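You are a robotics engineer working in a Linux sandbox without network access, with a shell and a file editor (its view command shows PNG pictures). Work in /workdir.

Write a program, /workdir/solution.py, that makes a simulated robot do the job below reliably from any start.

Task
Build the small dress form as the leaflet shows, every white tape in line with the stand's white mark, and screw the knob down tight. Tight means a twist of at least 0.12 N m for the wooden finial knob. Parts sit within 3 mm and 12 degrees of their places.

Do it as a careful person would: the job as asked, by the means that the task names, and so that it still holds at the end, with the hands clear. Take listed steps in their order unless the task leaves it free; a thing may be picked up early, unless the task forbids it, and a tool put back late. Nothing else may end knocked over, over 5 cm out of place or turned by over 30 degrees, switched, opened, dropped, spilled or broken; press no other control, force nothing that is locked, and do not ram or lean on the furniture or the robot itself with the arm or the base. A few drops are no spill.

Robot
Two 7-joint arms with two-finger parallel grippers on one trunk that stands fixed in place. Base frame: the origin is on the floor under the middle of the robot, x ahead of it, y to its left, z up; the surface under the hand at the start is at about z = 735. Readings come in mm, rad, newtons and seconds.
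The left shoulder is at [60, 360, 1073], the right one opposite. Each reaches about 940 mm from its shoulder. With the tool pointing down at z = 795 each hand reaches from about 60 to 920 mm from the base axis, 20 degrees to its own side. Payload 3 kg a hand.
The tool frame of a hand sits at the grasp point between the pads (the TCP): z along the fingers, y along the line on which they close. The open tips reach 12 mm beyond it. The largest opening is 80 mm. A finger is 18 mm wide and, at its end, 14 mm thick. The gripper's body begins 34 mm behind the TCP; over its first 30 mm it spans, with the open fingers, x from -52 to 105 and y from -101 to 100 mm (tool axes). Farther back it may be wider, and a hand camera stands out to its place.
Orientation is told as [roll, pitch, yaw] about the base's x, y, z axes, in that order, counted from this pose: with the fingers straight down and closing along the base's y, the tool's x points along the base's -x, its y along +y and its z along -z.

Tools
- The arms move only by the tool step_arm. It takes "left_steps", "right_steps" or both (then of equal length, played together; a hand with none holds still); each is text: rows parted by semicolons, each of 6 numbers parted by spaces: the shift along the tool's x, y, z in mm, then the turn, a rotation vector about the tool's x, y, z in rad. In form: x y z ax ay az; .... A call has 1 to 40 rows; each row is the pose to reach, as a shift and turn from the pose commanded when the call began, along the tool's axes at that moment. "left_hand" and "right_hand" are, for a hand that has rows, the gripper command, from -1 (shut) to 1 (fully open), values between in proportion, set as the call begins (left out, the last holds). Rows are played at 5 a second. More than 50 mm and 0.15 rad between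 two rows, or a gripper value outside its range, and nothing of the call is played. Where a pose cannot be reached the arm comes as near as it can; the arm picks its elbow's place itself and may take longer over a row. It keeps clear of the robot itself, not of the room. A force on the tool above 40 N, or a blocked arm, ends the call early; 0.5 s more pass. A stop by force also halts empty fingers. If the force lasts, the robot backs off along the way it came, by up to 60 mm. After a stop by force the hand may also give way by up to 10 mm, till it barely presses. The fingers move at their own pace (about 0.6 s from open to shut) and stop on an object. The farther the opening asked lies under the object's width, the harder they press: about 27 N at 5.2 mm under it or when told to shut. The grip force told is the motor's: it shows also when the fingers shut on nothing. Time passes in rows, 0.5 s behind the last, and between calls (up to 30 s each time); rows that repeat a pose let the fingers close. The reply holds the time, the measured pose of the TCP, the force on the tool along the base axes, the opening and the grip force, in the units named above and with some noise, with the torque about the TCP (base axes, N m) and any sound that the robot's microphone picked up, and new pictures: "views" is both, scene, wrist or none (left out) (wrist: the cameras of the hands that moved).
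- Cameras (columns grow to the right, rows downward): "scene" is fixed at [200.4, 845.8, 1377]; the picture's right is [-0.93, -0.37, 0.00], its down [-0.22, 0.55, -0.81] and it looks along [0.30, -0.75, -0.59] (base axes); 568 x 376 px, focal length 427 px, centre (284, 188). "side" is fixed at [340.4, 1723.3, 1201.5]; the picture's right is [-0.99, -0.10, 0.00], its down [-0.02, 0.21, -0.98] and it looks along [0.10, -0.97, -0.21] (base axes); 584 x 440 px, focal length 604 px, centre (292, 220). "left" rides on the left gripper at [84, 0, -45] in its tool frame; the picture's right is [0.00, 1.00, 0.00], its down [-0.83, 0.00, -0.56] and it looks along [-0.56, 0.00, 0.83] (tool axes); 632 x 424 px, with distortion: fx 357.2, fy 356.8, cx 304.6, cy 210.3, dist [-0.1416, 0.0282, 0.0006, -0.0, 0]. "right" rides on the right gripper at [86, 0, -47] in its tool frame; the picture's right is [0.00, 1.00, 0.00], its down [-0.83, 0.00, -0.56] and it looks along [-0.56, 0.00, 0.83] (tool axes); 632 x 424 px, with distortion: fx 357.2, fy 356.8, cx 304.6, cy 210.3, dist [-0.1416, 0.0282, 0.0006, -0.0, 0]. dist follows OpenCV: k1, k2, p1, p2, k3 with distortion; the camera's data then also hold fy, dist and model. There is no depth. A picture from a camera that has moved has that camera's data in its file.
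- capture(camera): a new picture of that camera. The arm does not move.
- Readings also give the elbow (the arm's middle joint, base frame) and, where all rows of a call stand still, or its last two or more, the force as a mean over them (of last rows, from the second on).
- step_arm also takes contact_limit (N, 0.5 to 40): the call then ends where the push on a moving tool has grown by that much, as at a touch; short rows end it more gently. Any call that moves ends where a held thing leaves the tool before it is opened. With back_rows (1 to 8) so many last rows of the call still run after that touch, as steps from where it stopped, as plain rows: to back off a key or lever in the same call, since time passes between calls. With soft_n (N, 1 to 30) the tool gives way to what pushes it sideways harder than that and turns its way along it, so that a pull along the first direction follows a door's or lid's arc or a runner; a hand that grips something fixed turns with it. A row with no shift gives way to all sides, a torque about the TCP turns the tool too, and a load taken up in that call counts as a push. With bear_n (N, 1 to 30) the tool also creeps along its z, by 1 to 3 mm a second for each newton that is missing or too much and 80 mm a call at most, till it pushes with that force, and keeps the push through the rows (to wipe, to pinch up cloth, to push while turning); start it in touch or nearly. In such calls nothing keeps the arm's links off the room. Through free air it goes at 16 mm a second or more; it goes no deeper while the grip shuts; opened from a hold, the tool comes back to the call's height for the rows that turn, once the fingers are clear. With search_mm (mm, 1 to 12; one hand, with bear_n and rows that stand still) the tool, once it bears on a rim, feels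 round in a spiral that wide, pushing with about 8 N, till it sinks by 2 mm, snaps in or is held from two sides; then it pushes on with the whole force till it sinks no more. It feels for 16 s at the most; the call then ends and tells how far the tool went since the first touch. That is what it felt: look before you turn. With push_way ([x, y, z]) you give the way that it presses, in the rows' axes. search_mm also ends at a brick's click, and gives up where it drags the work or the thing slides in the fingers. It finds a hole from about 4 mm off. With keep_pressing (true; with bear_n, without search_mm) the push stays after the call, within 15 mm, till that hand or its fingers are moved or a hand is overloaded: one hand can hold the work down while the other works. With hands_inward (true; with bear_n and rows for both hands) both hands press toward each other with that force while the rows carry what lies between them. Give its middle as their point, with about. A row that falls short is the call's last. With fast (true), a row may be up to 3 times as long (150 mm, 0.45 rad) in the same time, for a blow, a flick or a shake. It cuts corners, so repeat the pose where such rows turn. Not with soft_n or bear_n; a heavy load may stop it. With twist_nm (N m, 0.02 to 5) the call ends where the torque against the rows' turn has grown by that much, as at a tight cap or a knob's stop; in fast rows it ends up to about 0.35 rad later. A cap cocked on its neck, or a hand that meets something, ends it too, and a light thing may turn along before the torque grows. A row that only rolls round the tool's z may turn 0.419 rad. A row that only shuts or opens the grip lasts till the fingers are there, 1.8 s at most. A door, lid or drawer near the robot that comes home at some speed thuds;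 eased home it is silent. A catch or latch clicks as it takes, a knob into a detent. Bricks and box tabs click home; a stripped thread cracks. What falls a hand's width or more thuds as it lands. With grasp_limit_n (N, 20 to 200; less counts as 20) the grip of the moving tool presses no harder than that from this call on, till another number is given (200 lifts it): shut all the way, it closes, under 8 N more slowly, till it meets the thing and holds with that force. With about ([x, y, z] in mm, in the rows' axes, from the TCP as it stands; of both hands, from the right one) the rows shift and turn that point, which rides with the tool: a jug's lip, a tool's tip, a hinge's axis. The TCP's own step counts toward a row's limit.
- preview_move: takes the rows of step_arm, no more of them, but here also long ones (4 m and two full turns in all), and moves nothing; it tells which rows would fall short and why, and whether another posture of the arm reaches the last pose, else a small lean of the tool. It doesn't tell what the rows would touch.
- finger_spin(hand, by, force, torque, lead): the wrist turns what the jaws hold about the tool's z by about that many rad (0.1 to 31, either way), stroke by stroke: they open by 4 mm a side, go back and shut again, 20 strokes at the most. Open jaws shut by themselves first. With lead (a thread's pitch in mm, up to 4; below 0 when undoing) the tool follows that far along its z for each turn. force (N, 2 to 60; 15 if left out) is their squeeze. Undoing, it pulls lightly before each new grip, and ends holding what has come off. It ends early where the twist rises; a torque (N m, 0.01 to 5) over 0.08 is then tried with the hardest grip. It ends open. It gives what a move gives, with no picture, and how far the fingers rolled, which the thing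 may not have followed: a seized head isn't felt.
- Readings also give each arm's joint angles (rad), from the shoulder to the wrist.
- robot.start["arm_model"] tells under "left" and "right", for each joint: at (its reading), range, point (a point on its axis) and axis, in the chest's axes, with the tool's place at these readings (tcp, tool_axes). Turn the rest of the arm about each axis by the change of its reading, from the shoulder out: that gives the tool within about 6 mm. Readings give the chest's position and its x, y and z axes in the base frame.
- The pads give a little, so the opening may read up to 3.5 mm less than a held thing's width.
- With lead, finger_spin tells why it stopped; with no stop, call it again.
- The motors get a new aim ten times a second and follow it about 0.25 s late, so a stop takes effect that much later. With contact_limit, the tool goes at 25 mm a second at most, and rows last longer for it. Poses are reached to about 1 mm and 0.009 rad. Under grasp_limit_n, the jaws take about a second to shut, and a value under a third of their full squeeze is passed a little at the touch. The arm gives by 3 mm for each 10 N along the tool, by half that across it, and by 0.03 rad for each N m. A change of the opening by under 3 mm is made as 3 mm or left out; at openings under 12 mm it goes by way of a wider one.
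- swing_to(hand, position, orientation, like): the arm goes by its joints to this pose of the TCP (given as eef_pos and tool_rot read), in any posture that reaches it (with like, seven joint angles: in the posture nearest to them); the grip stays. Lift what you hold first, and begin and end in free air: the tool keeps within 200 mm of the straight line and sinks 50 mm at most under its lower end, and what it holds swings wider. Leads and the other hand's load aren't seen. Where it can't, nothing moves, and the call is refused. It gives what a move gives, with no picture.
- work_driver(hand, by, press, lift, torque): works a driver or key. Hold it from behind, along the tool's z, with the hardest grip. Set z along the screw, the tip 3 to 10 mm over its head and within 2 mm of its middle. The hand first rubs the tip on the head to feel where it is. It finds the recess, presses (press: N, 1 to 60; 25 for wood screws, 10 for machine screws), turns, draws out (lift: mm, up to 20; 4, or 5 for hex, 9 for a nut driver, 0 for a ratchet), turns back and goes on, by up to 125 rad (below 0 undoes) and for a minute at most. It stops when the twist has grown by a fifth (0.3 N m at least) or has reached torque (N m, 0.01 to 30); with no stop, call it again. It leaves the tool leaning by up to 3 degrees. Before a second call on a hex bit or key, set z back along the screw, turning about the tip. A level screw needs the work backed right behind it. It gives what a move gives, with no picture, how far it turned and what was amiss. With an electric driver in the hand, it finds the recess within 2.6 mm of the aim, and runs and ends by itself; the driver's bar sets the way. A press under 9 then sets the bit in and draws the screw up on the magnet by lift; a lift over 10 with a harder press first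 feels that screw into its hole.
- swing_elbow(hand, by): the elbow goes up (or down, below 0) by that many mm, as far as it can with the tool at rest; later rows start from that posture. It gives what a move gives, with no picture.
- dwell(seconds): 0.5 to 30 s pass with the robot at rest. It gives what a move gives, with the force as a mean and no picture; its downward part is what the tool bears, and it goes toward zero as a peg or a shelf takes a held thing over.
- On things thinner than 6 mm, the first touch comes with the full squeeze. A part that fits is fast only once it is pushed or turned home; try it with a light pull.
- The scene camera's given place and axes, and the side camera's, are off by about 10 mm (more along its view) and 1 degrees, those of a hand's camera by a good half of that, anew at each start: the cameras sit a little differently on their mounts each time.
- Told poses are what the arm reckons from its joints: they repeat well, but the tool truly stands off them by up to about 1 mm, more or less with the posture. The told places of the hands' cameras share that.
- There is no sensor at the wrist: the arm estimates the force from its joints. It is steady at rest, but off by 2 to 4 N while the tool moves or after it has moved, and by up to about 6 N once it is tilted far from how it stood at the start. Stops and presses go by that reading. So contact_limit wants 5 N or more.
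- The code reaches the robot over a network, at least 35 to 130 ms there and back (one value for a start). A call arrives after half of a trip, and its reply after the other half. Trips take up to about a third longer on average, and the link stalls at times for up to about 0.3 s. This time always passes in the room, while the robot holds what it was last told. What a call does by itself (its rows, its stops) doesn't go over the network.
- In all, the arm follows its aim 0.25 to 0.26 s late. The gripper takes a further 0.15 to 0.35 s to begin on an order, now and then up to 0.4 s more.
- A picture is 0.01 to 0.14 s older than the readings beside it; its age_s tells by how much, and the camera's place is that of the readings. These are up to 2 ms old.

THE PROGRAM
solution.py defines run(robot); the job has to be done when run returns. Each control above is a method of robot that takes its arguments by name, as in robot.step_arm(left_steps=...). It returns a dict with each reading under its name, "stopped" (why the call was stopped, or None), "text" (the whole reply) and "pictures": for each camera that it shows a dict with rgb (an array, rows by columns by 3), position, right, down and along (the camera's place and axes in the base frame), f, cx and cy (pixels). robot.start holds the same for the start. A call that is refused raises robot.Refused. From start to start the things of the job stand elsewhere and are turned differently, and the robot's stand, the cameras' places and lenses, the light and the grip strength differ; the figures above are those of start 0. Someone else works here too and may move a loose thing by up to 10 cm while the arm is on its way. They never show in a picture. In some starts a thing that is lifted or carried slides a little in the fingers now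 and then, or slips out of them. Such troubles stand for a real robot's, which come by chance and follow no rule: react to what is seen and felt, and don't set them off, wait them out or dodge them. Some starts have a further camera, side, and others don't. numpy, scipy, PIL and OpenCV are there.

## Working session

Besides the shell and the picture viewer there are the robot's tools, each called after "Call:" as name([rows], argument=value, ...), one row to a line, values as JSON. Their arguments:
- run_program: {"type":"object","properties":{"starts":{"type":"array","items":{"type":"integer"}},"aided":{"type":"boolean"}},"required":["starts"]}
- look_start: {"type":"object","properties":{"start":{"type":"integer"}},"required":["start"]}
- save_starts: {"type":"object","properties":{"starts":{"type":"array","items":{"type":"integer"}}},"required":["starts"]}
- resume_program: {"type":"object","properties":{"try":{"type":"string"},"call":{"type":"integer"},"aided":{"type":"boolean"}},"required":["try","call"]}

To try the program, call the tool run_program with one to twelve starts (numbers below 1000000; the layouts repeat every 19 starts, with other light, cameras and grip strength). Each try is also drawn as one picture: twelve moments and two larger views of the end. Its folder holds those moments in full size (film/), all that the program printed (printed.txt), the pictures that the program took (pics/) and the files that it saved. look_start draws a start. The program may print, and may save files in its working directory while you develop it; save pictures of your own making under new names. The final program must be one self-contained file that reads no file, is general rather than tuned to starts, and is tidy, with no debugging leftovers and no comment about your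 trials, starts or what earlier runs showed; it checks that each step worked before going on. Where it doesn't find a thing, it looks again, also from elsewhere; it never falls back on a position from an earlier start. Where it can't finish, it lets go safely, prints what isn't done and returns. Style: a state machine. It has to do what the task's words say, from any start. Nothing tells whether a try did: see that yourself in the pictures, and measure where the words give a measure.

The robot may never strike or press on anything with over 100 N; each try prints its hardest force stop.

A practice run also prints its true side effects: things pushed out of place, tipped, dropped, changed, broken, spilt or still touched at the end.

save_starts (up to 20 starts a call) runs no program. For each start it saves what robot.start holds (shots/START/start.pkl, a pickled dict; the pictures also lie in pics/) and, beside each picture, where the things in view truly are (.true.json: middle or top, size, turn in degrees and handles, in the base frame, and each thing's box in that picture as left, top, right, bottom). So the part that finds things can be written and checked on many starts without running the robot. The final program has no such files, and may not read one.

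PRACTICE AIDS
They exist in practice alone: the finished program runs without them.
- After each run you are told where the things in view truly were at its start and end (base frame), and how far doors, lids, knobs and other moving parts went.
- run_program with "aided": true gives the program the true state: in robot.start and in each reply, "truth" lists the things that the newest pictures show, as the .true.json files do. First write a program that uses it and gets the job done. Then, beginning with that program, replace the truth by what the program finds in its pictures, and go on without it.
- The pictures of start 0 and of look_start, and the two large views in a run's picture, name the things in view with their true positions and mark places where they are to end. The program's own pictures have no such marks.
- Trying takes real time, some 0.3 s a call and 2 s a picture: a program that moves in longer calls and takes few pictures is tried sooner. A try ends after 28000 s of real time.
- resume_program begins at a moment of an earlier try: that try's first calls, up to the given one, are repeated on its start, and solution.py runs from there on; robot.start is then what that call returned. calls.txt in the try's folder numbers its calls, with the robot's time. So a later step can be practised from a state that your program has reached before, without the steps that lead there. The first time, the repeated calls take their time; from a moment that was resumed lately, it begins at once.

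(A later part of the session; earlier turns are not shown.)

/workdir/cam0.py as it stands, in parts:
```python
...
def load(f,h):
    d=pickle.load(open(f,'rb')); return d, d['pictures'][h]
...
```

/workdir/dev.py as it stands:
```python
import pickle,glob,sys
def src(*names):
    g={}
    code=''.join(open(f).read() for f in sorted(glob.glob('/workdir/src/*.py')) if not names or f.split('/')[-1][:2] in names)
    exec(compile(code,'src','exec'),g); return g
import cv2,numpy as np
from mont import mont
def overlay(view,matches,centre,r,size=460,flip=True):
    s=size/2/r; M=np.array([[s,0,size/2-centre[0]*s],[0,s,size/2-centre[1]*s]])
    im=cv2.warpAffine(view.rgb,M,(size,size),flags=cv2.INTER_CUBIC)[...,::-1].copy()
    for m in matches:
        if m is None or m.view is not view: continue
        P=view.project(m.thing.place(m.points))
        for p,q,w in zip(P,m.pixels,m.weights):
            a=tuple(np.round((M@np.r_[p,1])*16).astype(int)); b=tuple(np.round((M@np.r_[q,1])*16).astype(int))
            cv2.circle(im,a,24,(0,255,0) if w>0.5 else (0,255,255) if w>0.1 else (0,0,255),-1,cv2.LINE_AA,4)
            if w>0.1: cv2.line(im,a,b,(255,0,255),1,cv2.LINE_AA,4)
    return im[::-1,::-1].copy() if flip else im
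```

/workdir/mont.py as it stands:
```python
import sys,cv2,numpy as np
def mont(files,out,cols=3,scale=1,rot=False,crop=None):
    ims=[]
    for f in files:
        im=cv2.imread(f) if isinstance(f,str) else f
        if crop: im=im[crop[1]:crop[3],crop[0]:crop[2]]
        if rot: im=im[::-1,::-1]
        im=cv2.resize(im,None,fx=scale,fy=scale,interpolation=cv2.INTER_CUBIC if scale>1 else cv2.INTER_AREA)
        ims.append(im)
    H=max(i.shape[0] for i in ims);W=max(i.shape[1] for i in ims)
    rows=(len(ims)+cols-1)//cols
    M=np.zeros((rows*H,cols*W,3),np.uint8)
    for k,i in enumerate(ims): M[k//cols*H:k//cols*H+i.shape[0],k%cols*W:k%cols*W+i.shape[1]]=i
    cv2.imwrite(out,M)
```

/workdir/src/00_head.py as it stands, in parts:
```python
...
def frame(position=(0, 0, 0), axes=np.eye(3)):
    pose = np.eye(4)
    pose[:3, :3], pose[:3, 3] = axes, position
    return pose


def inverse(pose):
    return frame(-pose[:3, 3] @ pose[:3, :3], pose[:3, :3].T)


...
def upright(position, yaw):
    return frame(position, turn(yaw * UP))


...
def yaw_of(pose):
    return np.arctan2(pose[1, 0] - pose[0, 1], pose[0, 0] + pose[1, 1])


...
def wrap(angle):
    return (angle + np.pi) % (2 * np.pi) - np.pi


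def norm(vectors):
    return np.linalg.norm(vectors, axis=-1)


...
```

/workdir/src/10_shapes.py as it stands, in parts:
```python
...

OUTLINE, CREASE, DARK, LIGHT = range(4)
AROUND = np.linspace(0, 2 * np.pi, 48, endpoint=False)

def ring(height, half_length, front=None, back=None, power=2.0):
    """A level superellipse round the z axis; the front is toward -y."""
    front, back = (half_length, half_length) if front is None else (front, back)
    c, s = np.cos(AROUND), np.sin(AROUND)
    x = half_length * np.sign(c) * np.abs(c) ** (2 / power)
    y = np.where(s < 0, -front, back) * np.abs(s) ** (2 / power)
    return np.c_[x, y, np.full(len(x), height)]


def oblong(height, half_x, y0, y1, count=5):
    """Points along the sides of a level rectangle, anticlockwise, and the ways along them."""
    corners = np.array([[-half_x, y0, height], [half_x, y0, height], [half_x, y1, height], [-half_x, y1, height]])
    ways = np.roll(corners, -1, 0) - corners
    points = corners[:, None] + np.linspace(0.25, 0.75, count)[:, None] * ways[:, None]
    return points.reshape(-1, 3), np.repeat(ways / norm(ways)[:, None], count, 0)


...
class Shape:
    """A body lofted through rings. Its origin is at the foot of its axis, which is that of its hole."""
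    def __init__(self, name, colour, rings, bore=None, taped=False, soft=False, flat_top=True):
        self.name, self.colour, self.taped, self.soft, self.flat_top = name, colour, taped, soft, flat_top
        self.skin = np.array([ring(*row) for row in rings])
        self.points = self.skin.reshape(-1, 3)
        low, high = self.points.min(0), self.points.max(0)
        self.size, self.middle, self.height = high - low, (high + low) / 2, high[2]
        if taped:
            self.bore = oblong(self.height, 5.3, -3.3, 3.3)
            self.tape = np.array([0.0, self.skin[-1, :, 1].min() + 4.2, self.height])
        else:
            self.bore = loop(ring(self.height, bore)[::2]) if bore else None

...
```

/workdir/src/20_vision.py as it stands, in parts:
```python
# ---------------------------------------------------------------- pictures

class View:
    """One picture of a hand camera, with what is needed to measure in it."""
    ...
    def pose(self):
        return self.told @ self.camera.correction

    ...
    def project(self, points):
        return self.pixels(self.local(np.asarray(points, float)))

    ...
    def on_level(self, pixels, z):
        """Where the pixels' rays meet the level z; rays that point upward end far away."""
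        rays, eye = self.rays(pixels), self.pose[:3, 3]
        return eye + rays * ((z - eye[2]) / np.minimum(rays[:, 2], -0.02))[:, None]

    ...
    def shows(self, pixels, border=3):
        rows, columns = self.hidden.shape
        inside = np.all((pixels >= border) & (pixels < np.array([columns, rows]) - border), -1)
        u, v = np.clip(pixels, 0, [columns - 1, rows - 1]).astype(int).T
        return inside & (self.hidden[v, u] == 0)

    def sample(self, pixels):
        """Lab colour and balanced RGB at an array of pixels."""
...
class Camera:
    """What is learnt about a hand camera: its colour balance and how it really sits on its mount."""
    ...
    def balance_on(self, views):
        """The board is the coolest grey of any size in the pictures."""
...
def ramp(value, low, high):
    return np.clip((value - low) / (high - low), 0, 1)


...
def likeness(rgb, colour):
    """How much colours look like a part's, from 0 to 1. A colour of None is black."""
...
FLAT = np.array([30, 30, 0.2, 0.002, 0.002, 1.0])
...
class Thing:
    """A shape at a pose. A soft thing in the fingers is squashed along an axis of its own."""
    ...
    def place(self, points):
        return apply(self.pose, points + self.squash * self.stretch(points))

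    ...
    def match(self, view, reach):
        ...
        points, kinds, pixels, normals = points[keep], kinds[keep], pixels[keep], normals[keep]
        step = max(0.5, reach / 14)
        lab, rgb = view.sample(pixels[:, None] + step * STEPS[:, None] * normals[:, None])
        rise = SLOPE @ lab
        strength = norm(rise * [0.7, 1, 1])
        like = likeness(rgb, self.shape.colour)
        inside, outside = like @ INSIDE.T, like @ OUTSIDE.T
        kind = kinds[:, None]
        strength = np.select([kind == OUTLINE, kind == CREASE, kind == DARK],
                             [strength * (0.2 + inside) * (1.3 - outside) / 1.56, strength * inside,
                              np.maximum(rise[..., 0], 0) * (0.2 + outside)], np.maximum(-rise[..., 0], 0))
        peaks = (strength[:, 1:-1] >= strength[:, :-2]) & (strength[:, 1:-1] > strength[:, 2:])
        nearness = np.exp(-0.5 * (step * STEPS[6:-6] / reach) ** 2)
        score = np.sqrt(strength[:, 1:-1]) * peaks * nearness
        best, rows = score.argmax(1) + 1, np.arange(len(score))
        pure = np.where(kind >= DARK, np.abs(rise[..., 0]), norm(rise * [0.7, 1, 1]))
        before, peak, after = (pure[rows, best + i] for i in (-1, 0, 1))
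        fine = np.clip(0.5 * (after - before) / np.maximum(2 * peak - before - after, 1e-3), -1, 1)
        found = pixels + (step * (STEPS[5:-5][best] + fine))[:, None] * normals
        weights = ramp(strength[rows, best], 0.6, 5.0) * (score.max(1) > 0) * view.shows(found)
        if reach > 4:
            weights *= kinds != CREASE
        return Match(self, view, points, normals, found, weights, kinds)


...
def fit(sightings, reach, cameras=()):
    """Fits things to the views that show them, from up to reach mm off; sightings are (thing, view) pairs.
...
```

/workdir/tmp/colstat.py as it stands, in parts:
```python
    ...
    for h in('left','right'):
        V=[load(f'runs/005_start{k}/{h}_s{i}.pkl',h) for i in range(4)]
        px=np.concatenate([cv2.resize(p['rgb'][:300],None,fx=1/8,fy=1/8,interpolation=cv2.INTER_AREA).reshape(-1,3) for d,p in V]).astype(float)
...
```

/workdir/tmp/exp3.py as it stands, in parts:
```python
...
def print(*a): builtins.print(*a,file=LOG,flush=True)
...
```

View /workdir/tmp/m.png

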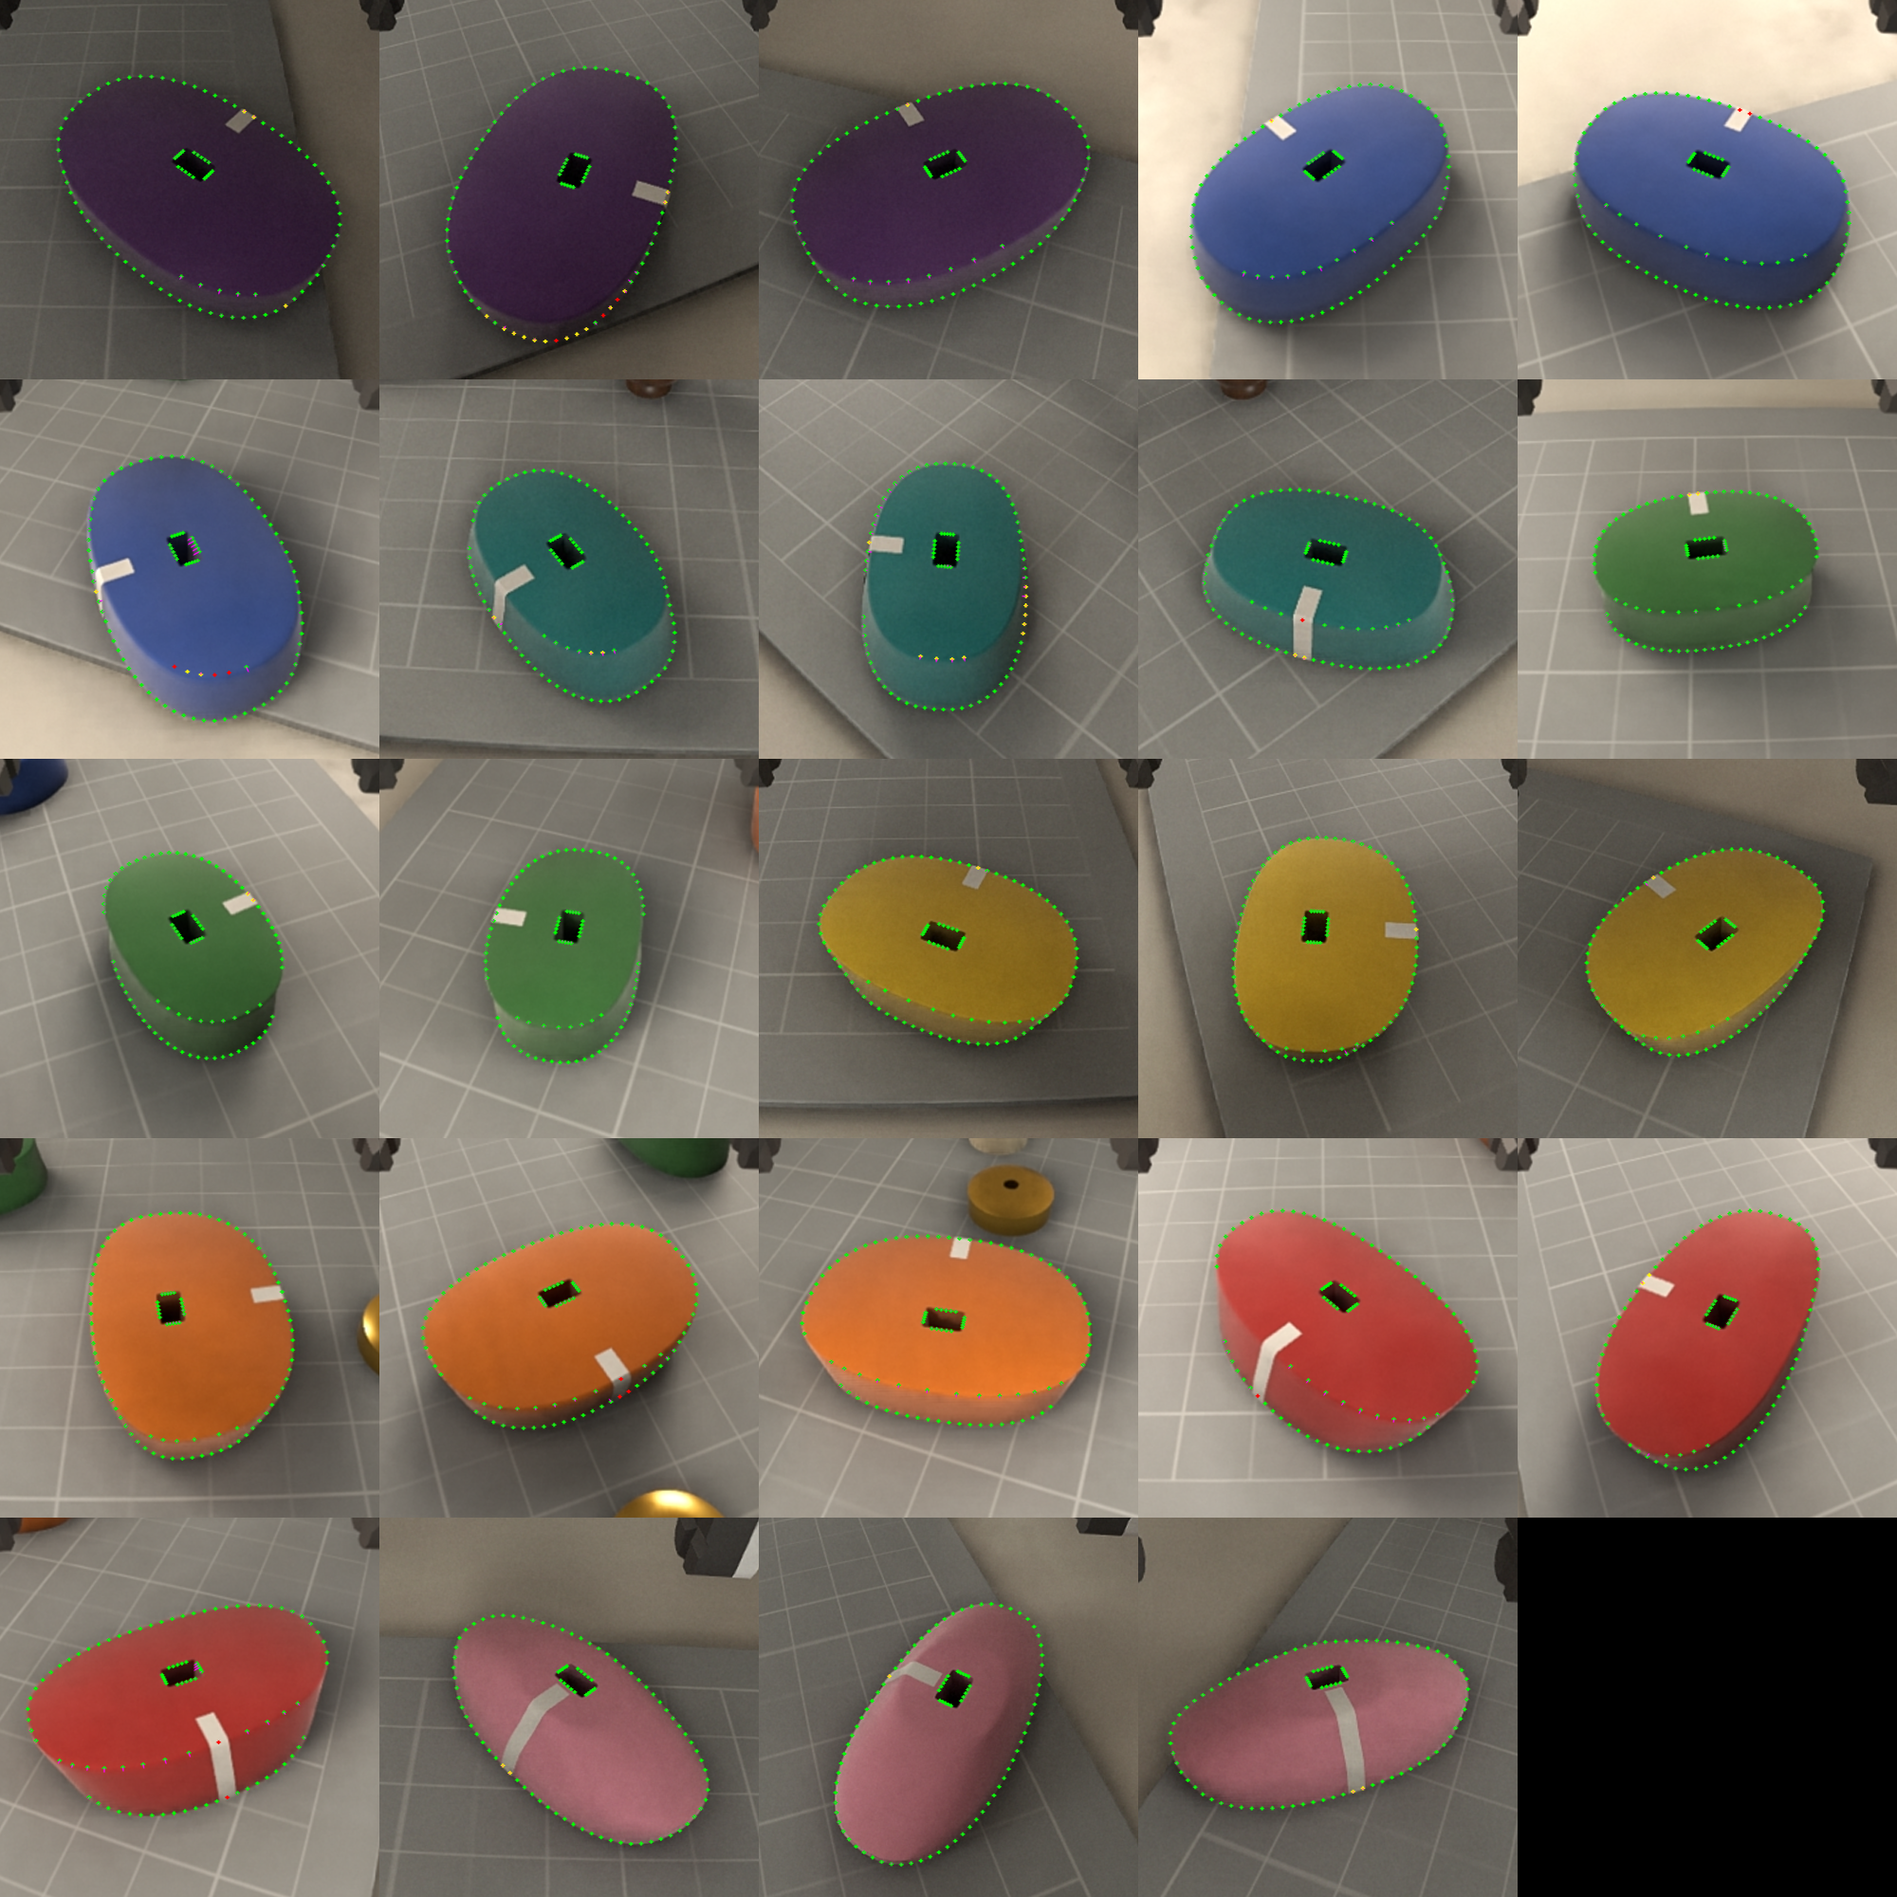

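```bash
cd /workdir; cat > tmp/mosaic.py <<'E'
import sys; sys.path.insert(0,'.')
from dev import *
globals().update(src('00','10','20'))
ims=[]
for k in range(10):
    X,Y=np.meshgrid(np.arange(950,150,-2.5),np.arange(750,-1050,-2.5),indexing='ij'); P=np.stack([X,Y,X*0+735],-1)
    out=np.zeros(X.shape+(3,),np.uint8); best=np.full(X.shape,9e9)
    for h in('left','right'):
        for i in range(4):
            v=View(pickle.load(open(f'runs/005_start{k}/{h}_s{i}.pkl','rb'))['pictures'][h],Camera())
            uv=v.project(P).astype(np.float32); d=norm(P-v.pose[:3,3]); ok=(uv[...,0]>0)&(uv[...,0]<631)&(uv[...,1]>0)&(uv[...,1]<320)&(d<best)
            out[ok]=cv2.remap(v.rgb,uv,None,1)[ok]; best[ok]=d[ok]
    out=np.clip(out*1.3,0,255).astype(np.uint8)[...,::-1].copy()
    for y in range(-1000,701,100): cv2.line(out,(int((750-y)/2.5),305),(int((750-y)/2.5),320),(0,255,255)); cv2.putText(out,str(y//100),(int((750-y)/2.5)-8,300),0,.4,(0,255,255))
    for x in range(200,901,100): cv2.putText(out,str(x//100),(2,int((950-x)/2.5)+4),0,.4,(0,255,255))
    cv2.putText(out,str(k),(20,20),0,.7,(0,0,255),2); ims.append(out)
mont(ims,'tmp/m.png',cols=2)
E
python tmp/mosaic.py
```

```text
(no output)
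```

View /workdir/tmp/m.png

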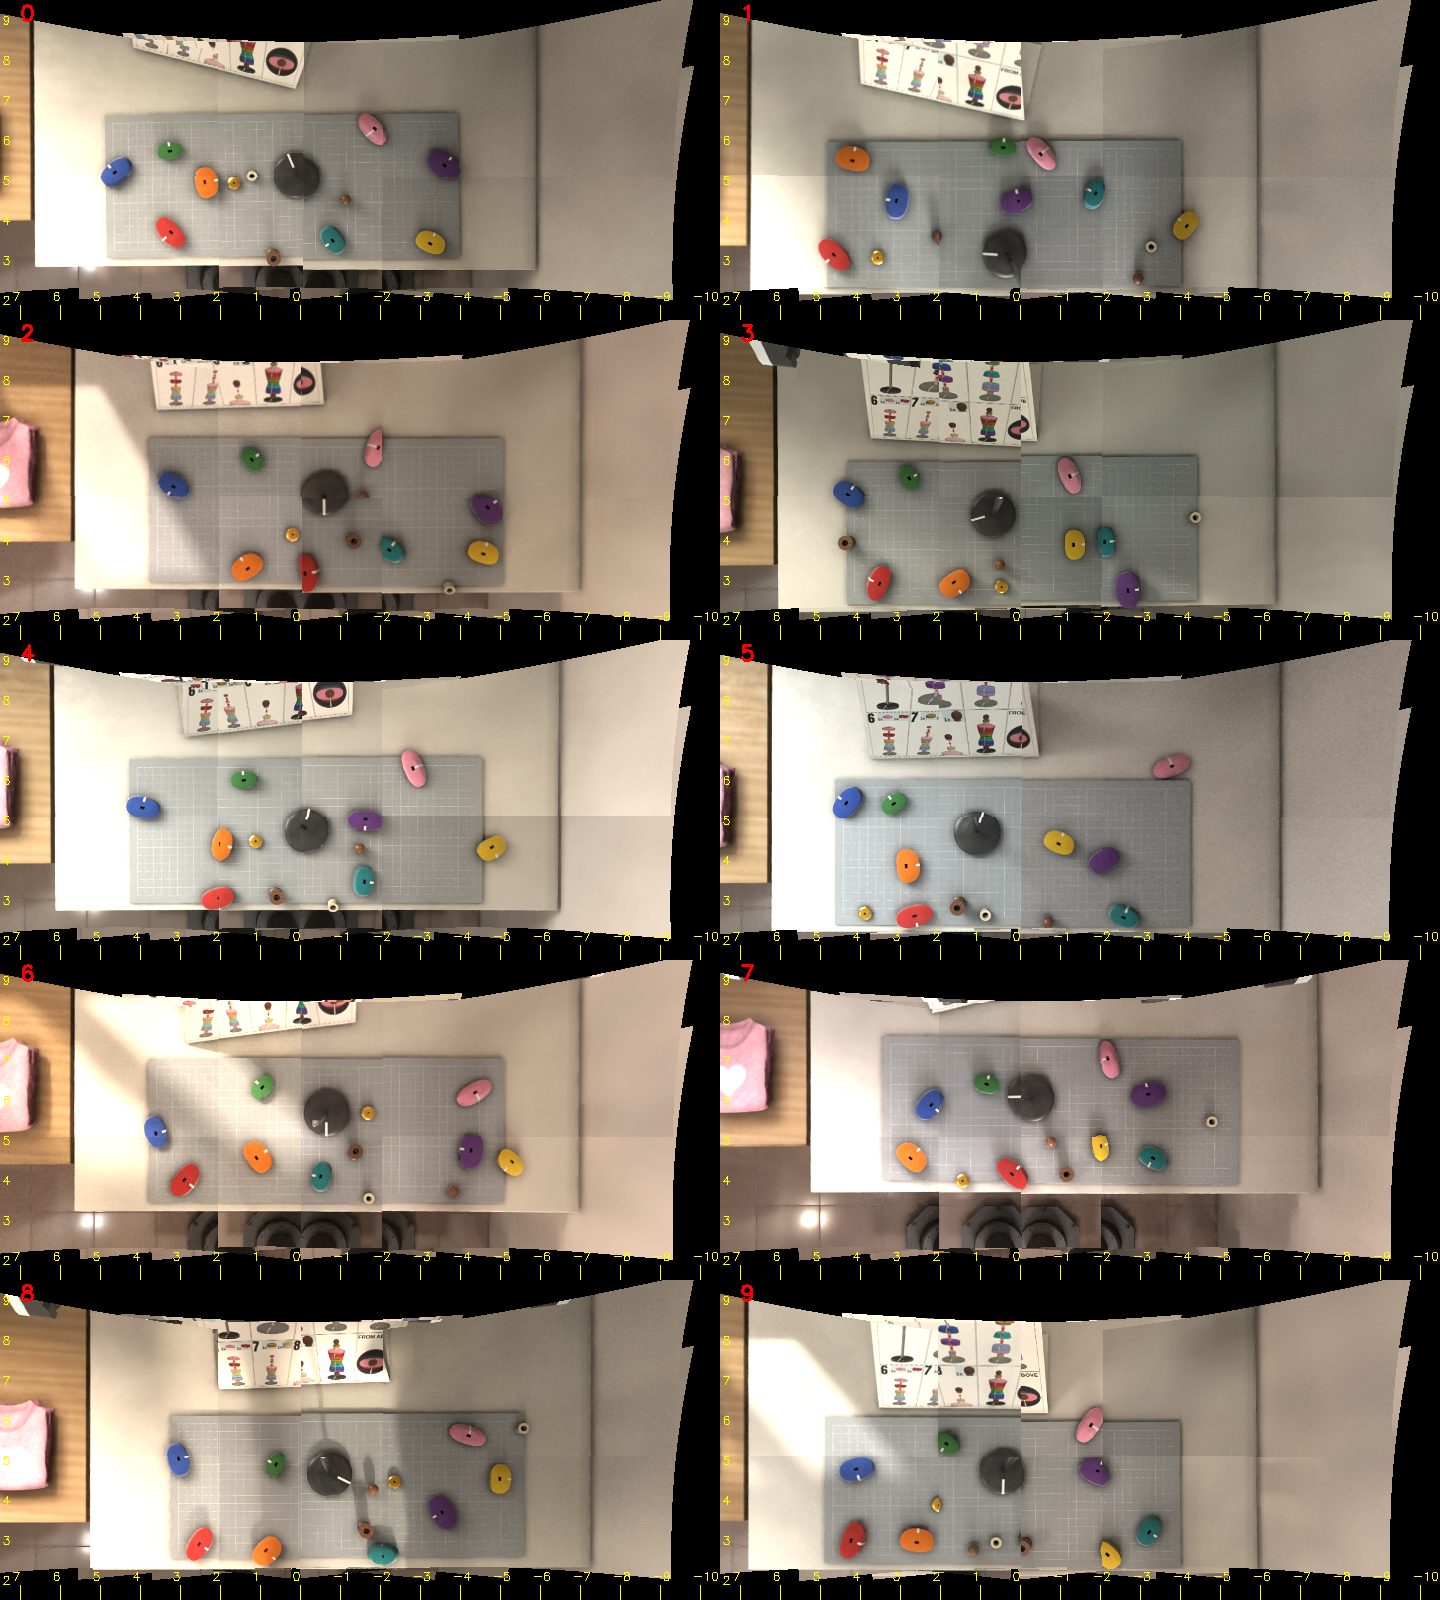

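```bash
cd /workdir; python - <<'E'
s=open('src/10_shapes.py').read()
s=s.replace("OUTLINE, CREASE, DARK, LIGHT = range(4)","OUTLINE, CREASE, PLAIN, DARK, LIGHT = range(5)")
s=s.replace("def ring(height, half_length, front=None, back=None, power=2.0):","def ring(height, half_length, front=None, back=None, power=2.4):")
s=s.replace("    front, back = (half_length, half_length) if front is None else (front, back)\n","    if front is None:\n        front, back, power = half_length, half_length, 2.0\n")
s=s.replace('"""A level superellipse round the z axis; the front is toward -y."""','"""A level circle or superellipse round the z axis; the front is toward -y."""')
s+='''# Half length, front and back of the torso every 10 mm from the hips up; a slice is 20 mm of it.
TORSO = [(41.8, 24.0, 27.8), (43.0, 25.8, 29.4), (42.5, 25.6, 28.6), (41.5, 25.3, 28.0), (38.4, 23.2, 25.6),
         (35.5, 21.6, 23.0), (31.4, 21.3, 20.5), (30.5, 20.7, 19.6), (30.6, 21.0, 19.6), (33.4, 25.0, 20.4),
         (35.7, 27.5, 20.8), (37.3, 30.8, 21.3), (39.0, 31.4, 21.7), (41.2, 28.2, 21.5), (43.6, 24.6, 21.5)]
SHOULDERS = [(0, *TORSO[-1]), (6, 45.7, 23.5, 21.6), (11, 45.6, 21.7, 21.0, 2.33), (16, 36.7, 17.5, 18.7, 2.13),
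             (22, 17.0, 13.5, 14.0, 2.0)]

# A colour is its hue and the spread of it in degrees, then the least and the greatest saturation.
WOOD = (21, 9, 0.25, 0.6)
FELTS = {"purple": (280, 25, 0.1, 1), "blue": (226, 20, 0.1, 1), "teal": (181, 22, 0.1, 1), "green": (116, 30, 0.1, 1),
         "yellow": (45, 8, 0.35, 1), "orange": (24, 8, 0.4, 1), "red": (2, 7, 0.25, 1)}
COLUMN = Shape("column", WOOD, [(0, 17), (4, 17), (22, 15.5), (35, 17), (40, 17)], bore=6.8)
SLICES = [Shape(name + " slice", colour, [(10 * k, *TORSO[2 * i + k]) for k in range(3)], taped=True, soft=True)
          for i, (name, colour) in enumerate(FELTS.items())]
PINK = Shape("pink slice", (347, 9, 0.15, 0.55), SHOULDERS, taped=True, soft=True, flat_top=False)
NECK = Shape("neck", (39, 14, 0.11, 0.4), [(0, 13), (16, 13)], bore=6.5, soft=True)
CAP = Shape("neck cap", (39, 10, 0.35, 1), [(0, 16), (7, 16), (9.5, 13), (11, 8)], bore=2.8, flat_top=False)
KNOB = Shape("knob", WOOD, [(0, 8.5), (3, 8.5), (5, 7), (7, 9), (10, 11.3), (14, 12.9), (18, 13.4), (22, 13.2),
                            (26, 11), (29, 7.5), (31, 2)], flat_top=False)

# The leaflet's order, and the height of each part's foot over the foot of the stand.
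ORDER = [COLUMN, *SLICES, PINK, NECK, CAP, KNOB]
SEAT = dict(zip(ORDER, np.cumsum([18] + [shape.height for shape in ORDER[:-1]])))
BAR_TOP, ROD_TOP = 228.0, 256.0
TIP_Z = BOARD_Z + ROD_TOP


class Stand(Shape):
    """The black foot with its white mark and the rod, with the parts that are on it already."""

    BAR, STUD = np.array([4.7, 2.8, 0.0]), 2.5

    def __init__(self, stacked=()):
        super().__init__("stand", None, [(0, 56), (8, 56), (12, 52), (18, 17)], flat_top=False)
        self.load = [shape.points + SEAT[shape] * UP for shape in stacked]
        self.bare_from = max([self.height] + [points[:, 2].max() for points in self.load])
        self.tape = np.array([0.0, -42.0, 13.0])

    def edges(self, eye, project):
        points, ways, _ = super().edges(eye, project)[0]
        mark, mark_ways = oblong(self.tape[2], 2.5, -54, -28, 8)
        sides = mark_ways[:, 1] != 0
        found = [(points, ways, DARK), (mark[sides], mark_ways[sides], LIGHT)]
        if self.load:
            cover = cv2.convexHull(project(np.concatenate(self.load)).astype(np.float32))
            clear = [np.array([cv2.pointPolygonTest(cover, tuple(pixel), True) < -3 for pixel in project(group[0])])
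                     for group in found]
            found = [(points[seen], ways[seen], kind) for (points, ways, kind), seen in zip(found, clear)]
        across = np.cross(UP, eye) / max(norm(eye[:2]), 1e-6)
        corner = np.sign(across) * self.BAR
        bar, stud = np.arange(BAR_TOP - 2, self.bare_from + 8, -6.0), np.arange(ROD_TOP - 4, 236, -2.0)
        if norm(eye[:2]) > 30:
            for side in (-1, 1):
                for heights, edge in ((bar, corner), (stud[stud > self.bare_from + 2], self.STUD * across)):
                    found.append((side * edge + np.outer(heights, UP), np.tile(UP, (len(heights), 1)), PLAIN))
        return found


'''
open('src/10_shapes.py','w').write(s)
s=open('src/20_vision.py').read()
s=s.replace("""np.select([kind == OUTLINE, kind == CREASE, kind == DARK],
                             [strength * (0.2 + inside) * (1.3 - outside) / 1.56, strength * inside,
""","""np.select([kind == OUTLINE, kind == CREASE, kind == PLAIN, kind == DARK],
                             [strength * (0.2 + inside) * (1.3 - outside) / 1.56, strength * inside, strength,
""")
s=s.replace("weights *= kinds != CREASE","weights *= (kinds != CREASE) & (kinds != PLAIN)")
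open('src/20_vision.py','w').write(s)
E
cat > src/30_find.py <<'E'
# ---------------------------------------------------------------- finding things

CELL = 2.5
GRID_X, GRID_Y = np.arange(180, 950, CELL), np.arange(-900, 900, CELL)
GRID = np.stack(np.meshgrid(GRID_X, GRID_Y, indexing="ij"), -1)


def from_above(view, z):
    """The view's colours laid out on the level z over GRID, and where it shows that level."""
    points = np.dstack([GRID, np.full(GRID.shape[:2], z)])
    local = view.local(points)
    pixels = view.pixels(local)
    seen = view.shows(pixels.reshape(-1, 2), 1).reshape(GRID.shape[:2])
    seen &= (norm(local[..., :2]) < 1.4 * local[..., 2]) & (norm(local) < 2.0 * (view.pose[2, 3] - z))
    return view.sample(pixels)[1], seen


def band_mean(values, seen, inner, outer):
    """Mean of the seen cells between two radii round each cell, and the share of them that is seen."""
    reach = int(outer / CELL)
    radius = CELL * np.hypot(*np.mgrid[-reach:reach + 1, -reach:reach + 1])
    kernel = ((radius >= inner) & (radius <= outer)).astype(np.float32)
    share = cv2.filter2D(seen.astype(np.float32), -1, kernel / kernel.sum())
    return cv2.filter2D((values * seen).astype(np.float32), -1, kernel / kernel.sum()) / (share + 1e-3), share


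def guesses(view, shape, allowed, most=3):
    """Rough poses of blobs that have the shape's colour and size, the likeliest first."""
    rgb, seen = view.level
    length, width = shape.size[:2]
    if shape.colour is None:
        grey = rgb.max(-1)
        like = ramp(grey / np.median(grey[seen & allowed]), 0.8, 0.5) * likeness(rgb, None)
    else:
        like = likeness(rgb, shape.colour)
    body, share = band_mean(like, seen, 0, 0.45 * width)
    score = body - band_mean(like, seen, 0.5 * length + 8, 0.5 * length + 18)[0]
    if shape is NECK:
        wall = band_mean(rgb[..., 1], seen, 8, 12)[0]
        hole = ramp(band_mean(rgb[..., 1], seen, 0, 4)[0] / (wall + 1), 0.9, 0.4)
        score = 0.5 * score + hole * band_mean(like, seen, 8, 12)[0]
    score = cv2.GaussianBlur(score * (share > 0.7) * allowed, (0, 0), 0.12 * width / CELL)
    for _ in range(most):
        peak = np.unravel_index(score.argmax(), score.shape)
        if score[peak] < 0.22:
            return
        near = norm(GRID - GRID[peak]) < 0.5 * length + 12
        score[near] = 0
        centre, yaw = GRID[peak], 0.0
        if shape.taped:
            mass = (like * seen)[near] + 1e-6
            centre = np.average(GRID[near], 0, mass)
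            axis = np.linalg.eigh(np.cov(GRID[near].T, aweights=mass))[1][:, 1]
            yaw = np.arctan2(axis[1], axis[0])
        middle = view.on_level(view.project([*centre, LEVEL]), BOARD_Z + 0.6 * shape.height)[0]
        yield upright([*middle[:2], BOARD_Z], yaw)


def tape_contrast(thing, view):
    """How much whiter it is where the tape should be than beside it."""
    spots = thing.shape.tape + np.array([[x, y, 0] for x in (0, -8, 8) for y in (-1.5, 0, 1.5)])
    pixels = view.project(thing.place(spots))
    if not view.shows(pixels).all():
        return 0.0
    white = view.sample(pixels)[1].min(1).reshape(3, 3).mean(1)
    return float(1 - white[1:].max() / (white[0] + 1))


def face_front(thing, views, yaws):
    """Turns a thing about its middle by the one of these angles that puts its tape on white."""
    def turned(yaw):
        centre = frame(thing.shape.middle)
        return Thing(thing.shape, thing.pose @ centre @ upright((0, 0, 0), yaw) @ inverse(centre), thing.spread)
    return max(map(turned, yaws), key=lambda option: sum(tape_contrast(option, view) for view in views))


def locate(shape, pose, views, reach, spread=FLAT):
    """Fits the shape to the views from a rough pose."""
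    thing = Thing(shape, pose, spread)
    fit([(thing, view) for view in views], reach)
    if shape.tape is not None:
        thing = face_front(thing, views, np.arange(0, 360, 180 if shape.taped else 3) * DEGREE)
        fit([(thing, view) for view in views], 4)
    return thing


def in_sight(view, point):
    return view.shows(view.project([point]), 8)[0] and norm(view.local(point)) < 2.0 * (view.pose[2, 3] - point[2])


E
python - <<'E'
s=open('/workdir/src/10_shapes.py').read()
s=s.replace("        if taped:\n            self.bore","        self.tape = None\n        if taped:\n            self.bore")
open('/workdir/src/10_shapes.py','w').write(s)
s=open('/workdir/src/30_find.py').read()
s=s.replace("CELL = 2.5\n","CELL, LEVEL = 2.5, BOARD_Z + 15\n")
open('/workdir/src/30_find.py','w').write(s)
E
cat >> dev.py <<'E'
TN={'column':'turned column','neck':'cream felt neck','neck cap':'brass neck cap','knob':'wooden finial knob','stand':'iron dress form stand'}
def truth_of(T,name):
    n=TN.get(name,name.replace(' slice',' felt slice')); r=[t for t in T if t['name']==n]; return r[0] if r else None
def all_truth(k):
    import json
    T={}
    for f in glob.glob(f'/workdir/shots/{k}/pics/*.true.json'):
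        d=json.load(open(f)); d=d if isinstance(d,list) else [v for v in d.values() if isinstance(v,list)][0]
        for t in d: T[t['name']]=t
    return list(T.values())
E
cat > tmp/t_guess.py <<'E'
import sys,time; sys.path.insert(0,'.')
from dev import *
globals().update(src('00','10','20','30'))
import collections
R=collections.defaultdict(lambda:[[],[],0])
for k in range(10):
    T=all_truth(k); t0=time.time()
    for h in('left','right'):
        cam=Camera(); V=[View(pickle.load(open(f'runs/005_start{k}/{h}_s{i}.pkl','rb'))['pictures'][h],cam) for i in range(4)]; cam.balance_on(V)
        for i,v in enumerate(V):
            v.hidden[325:]=1; v.level=from_above(v,LEVEL)
            for sh in [Stand(),*ORDER]:
                t=truth_of(T,sh.name); hit=False
                for g in guesses(v,sh,np.ones(GRID.shape[:2],bool)):
                    th=locate(sh,g,[v],10); e=norm(th.middle[:2]-t['centre'][:2]); ye=abs(wrap(yaw_of(th.pose)-np.radians(t['yaw'])))/DEGREE if sh.tape is not None else 0
                    if e<25: R[sh.name][0].append((th.support,e,ye)); hit=True
                    else: R[sh.name][1].append(th.support); (th.support>0.6) and print('false',k,h,i,sh.name,th.middle.round(),round(th.support,2))
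                    if e<25 and (ye>10 or th.support<0.4): print('poor',k,h,i,sh.name,round(th.support,2),round(ye),t['tilt'])
                if not hit and in_sight(v,np.array([*t['centre'][:2],750.])): R[sh.name][2]+=1; print('miss',k,h,i,sh.name,v.project([*t['centre'][:2],750.]).round())
    if k==0: print('time',time.time()-t0)
for n,(a,b,m) in R.items(): print(n,len(a),'miss',m,np.percentile(a,[0,10,50,100],axis=0).T.round(2).tolist(),'false',len(b),np.percentile(b+[0],[50,90,100]).round(2))
E
python tmp/t_guess.py > tmp/o.txt; head -1 tmp/o.txt; grep -c ^false tmp/o.txt; grep ^poor tmp/o.txt | head -30; grep ^miss tmp/o.txt | head -30; tail -13 tmp/o.txt
```

```text
poor 0 left 0 purple slice 0.92 177 0
40
poor 0 left 0 purple slice 0.92 177 0
poor 0 left 0 red slice 0.39 7 0
poor 0 right 0 red slice 0.67 180 0
poor 0 right 3 stand 0.51 16 0
poor 1 left 0 neck 0.14 0 0
poor 1 right 0 column 0.29 0 0
poor 1 right 0 orange slice 0.54 75 0
poor 2 left 1 neck cap 0.18 0 0
poor 2 left 2 neck cap 0.19 0 0
poor 2 right 1 neck cap 0.2 0 0
poor 2 right 2 column 0.19 0 0
poor 2 right 3 neck cap 0.16 0 0
poor 3 left 1 teal slice 0.5 81 0
poor 3 right 1 stand 0.41 10 0
poor 3 right 1 teal slice 0.67 42 0
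poor 4 right 0 blue slice 0.21 179 0
poor 4 right 2 stand 0.35 30 0
poor 4 right 3 stand 0.36 37 0
poor 5 right 0 stand 0.48 18 0
poor 5 right 1 stand 0.51 16 0
poor 5 right 2 purple slice 0.2 6 0
poor 6 left 1 teal slice 0.54 119 0
poor 6 right 1 teal slice 0.58 132 0
poor 6 right 1 yellow slice 0.17 121 9
poor 6 right 2 yellow slice 0.61 160 9
poor 7 left 3 red slice 0.31 17 0
poor 7 right 1 column 0.19 0 0
poor 7 right 1 red slice 0.05 162 0
poor 7 right 2 stand 0.61 38 0
poor 7 right 2 red slice 0.0 162 0
miss 1 left 3 purple slice [ 10. 200.]
miss 2 right 0 neck [92. 52.]
stand 57 miss 0 [[0.35, 0.44, 0.61, 0.88], [0.68, 1.84, 6.98, 20.38], [0.02, 0.11, 2.67, 178.82]] false 108 [0.25 0.32 0.41]
column 37 miss 0 [[0.19, 0.63, 0.96, 1.0], [0.97, 2.11, 8.0, 24.31], [0.0, 0.0, 0.0, 0.0]] false 169 [0.24 0.41 0.63]
purple slice 47 miss 1 [[0.2, 0.81, 0.94, 1.0], [0.69, 1.96, 7.06, 22.09], [0.0, 0.24, 0.64, 176.76]] false 13 [0.18 0.31 0.32]
blue slice 51 miss 0 [[0.21, 0.75, 0.95, 1.0], [0.55, 2.73, 6.86, 21.28], [0.0, 0.28, 1.01, 178.69]] false 21 [0.2  0.32 0.36]
teal slice 41 miss 0 [[0.5, 0.72, 0.94, 1.0], [0.93, 2.16, 7.55, 18.82], [0.05, 0.28, 0.91, 177.22]] false 10 [0.19 0.26 0.3 ]
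green slice 60 miss 0 [[0.64, 0.77, 0.96, 1.0], [0.41, 1.97, 5.1, 18.83], [0.0, 0.14, 1.07, 7.9]] false 14 [0.24 0.34 0.37]
yellow slice 37 miss 0 [[0.17, 0.75, 0.95, 1.0], [0.63, 2.59, 7.96, 20.06], [0.0, 0.3, 1.35, 179.83]] false 49 [0.14 0.21 0.34]
orange slice 44 miss 0 [[0.54, 0.72, 0.87, 1.0], [1.07, 2.09, 5.41, 20.24], [0.01, 0.17, 0.86, 75.31]] false 87 [0.24 0.34 0.53]
red slice 33 miss 0 [[0.0, 0.44, 0.91, 1.0], [2.04, 3.31, 8.65, 17.53], [0.01, 0.09, 0.96, 179.83]] false 65 [0.25 0.52 0.84]
pink slice 52 miss 0 [[0.72, 0.81, 0.99, 1.0], [0.55, 1.4, 5.67, 15.05], [0.04, 0.09, 0.5, 4.39]] false 90 [0.27 0.42 0.7 ]
neck 33 miss 1 [[0.14, 0.67, 0.93, 1.0], [0.75, 2.0, 7.81, 16.04], [0.0, 0.0, 0.0, 0.0]] false 207 [0.23 0.42 0.86]
neck cap 46 miss 0 [[0.16, 0.88, 0.98, 1.0], [0.56, 1.4, 6.85, 22.17], [0.0, 0.0, 0.0, 0.0]] false 157 [0.3  0.38 0.83]
knob 44 miss 0 [[0.92, 0.97, 1.0, 1.0], [0.27, 1.7, 6.47, 17.54], [0.0, 0.0, 0.0, 0.0]] false 168 [0.4  0.68 0.98]
```

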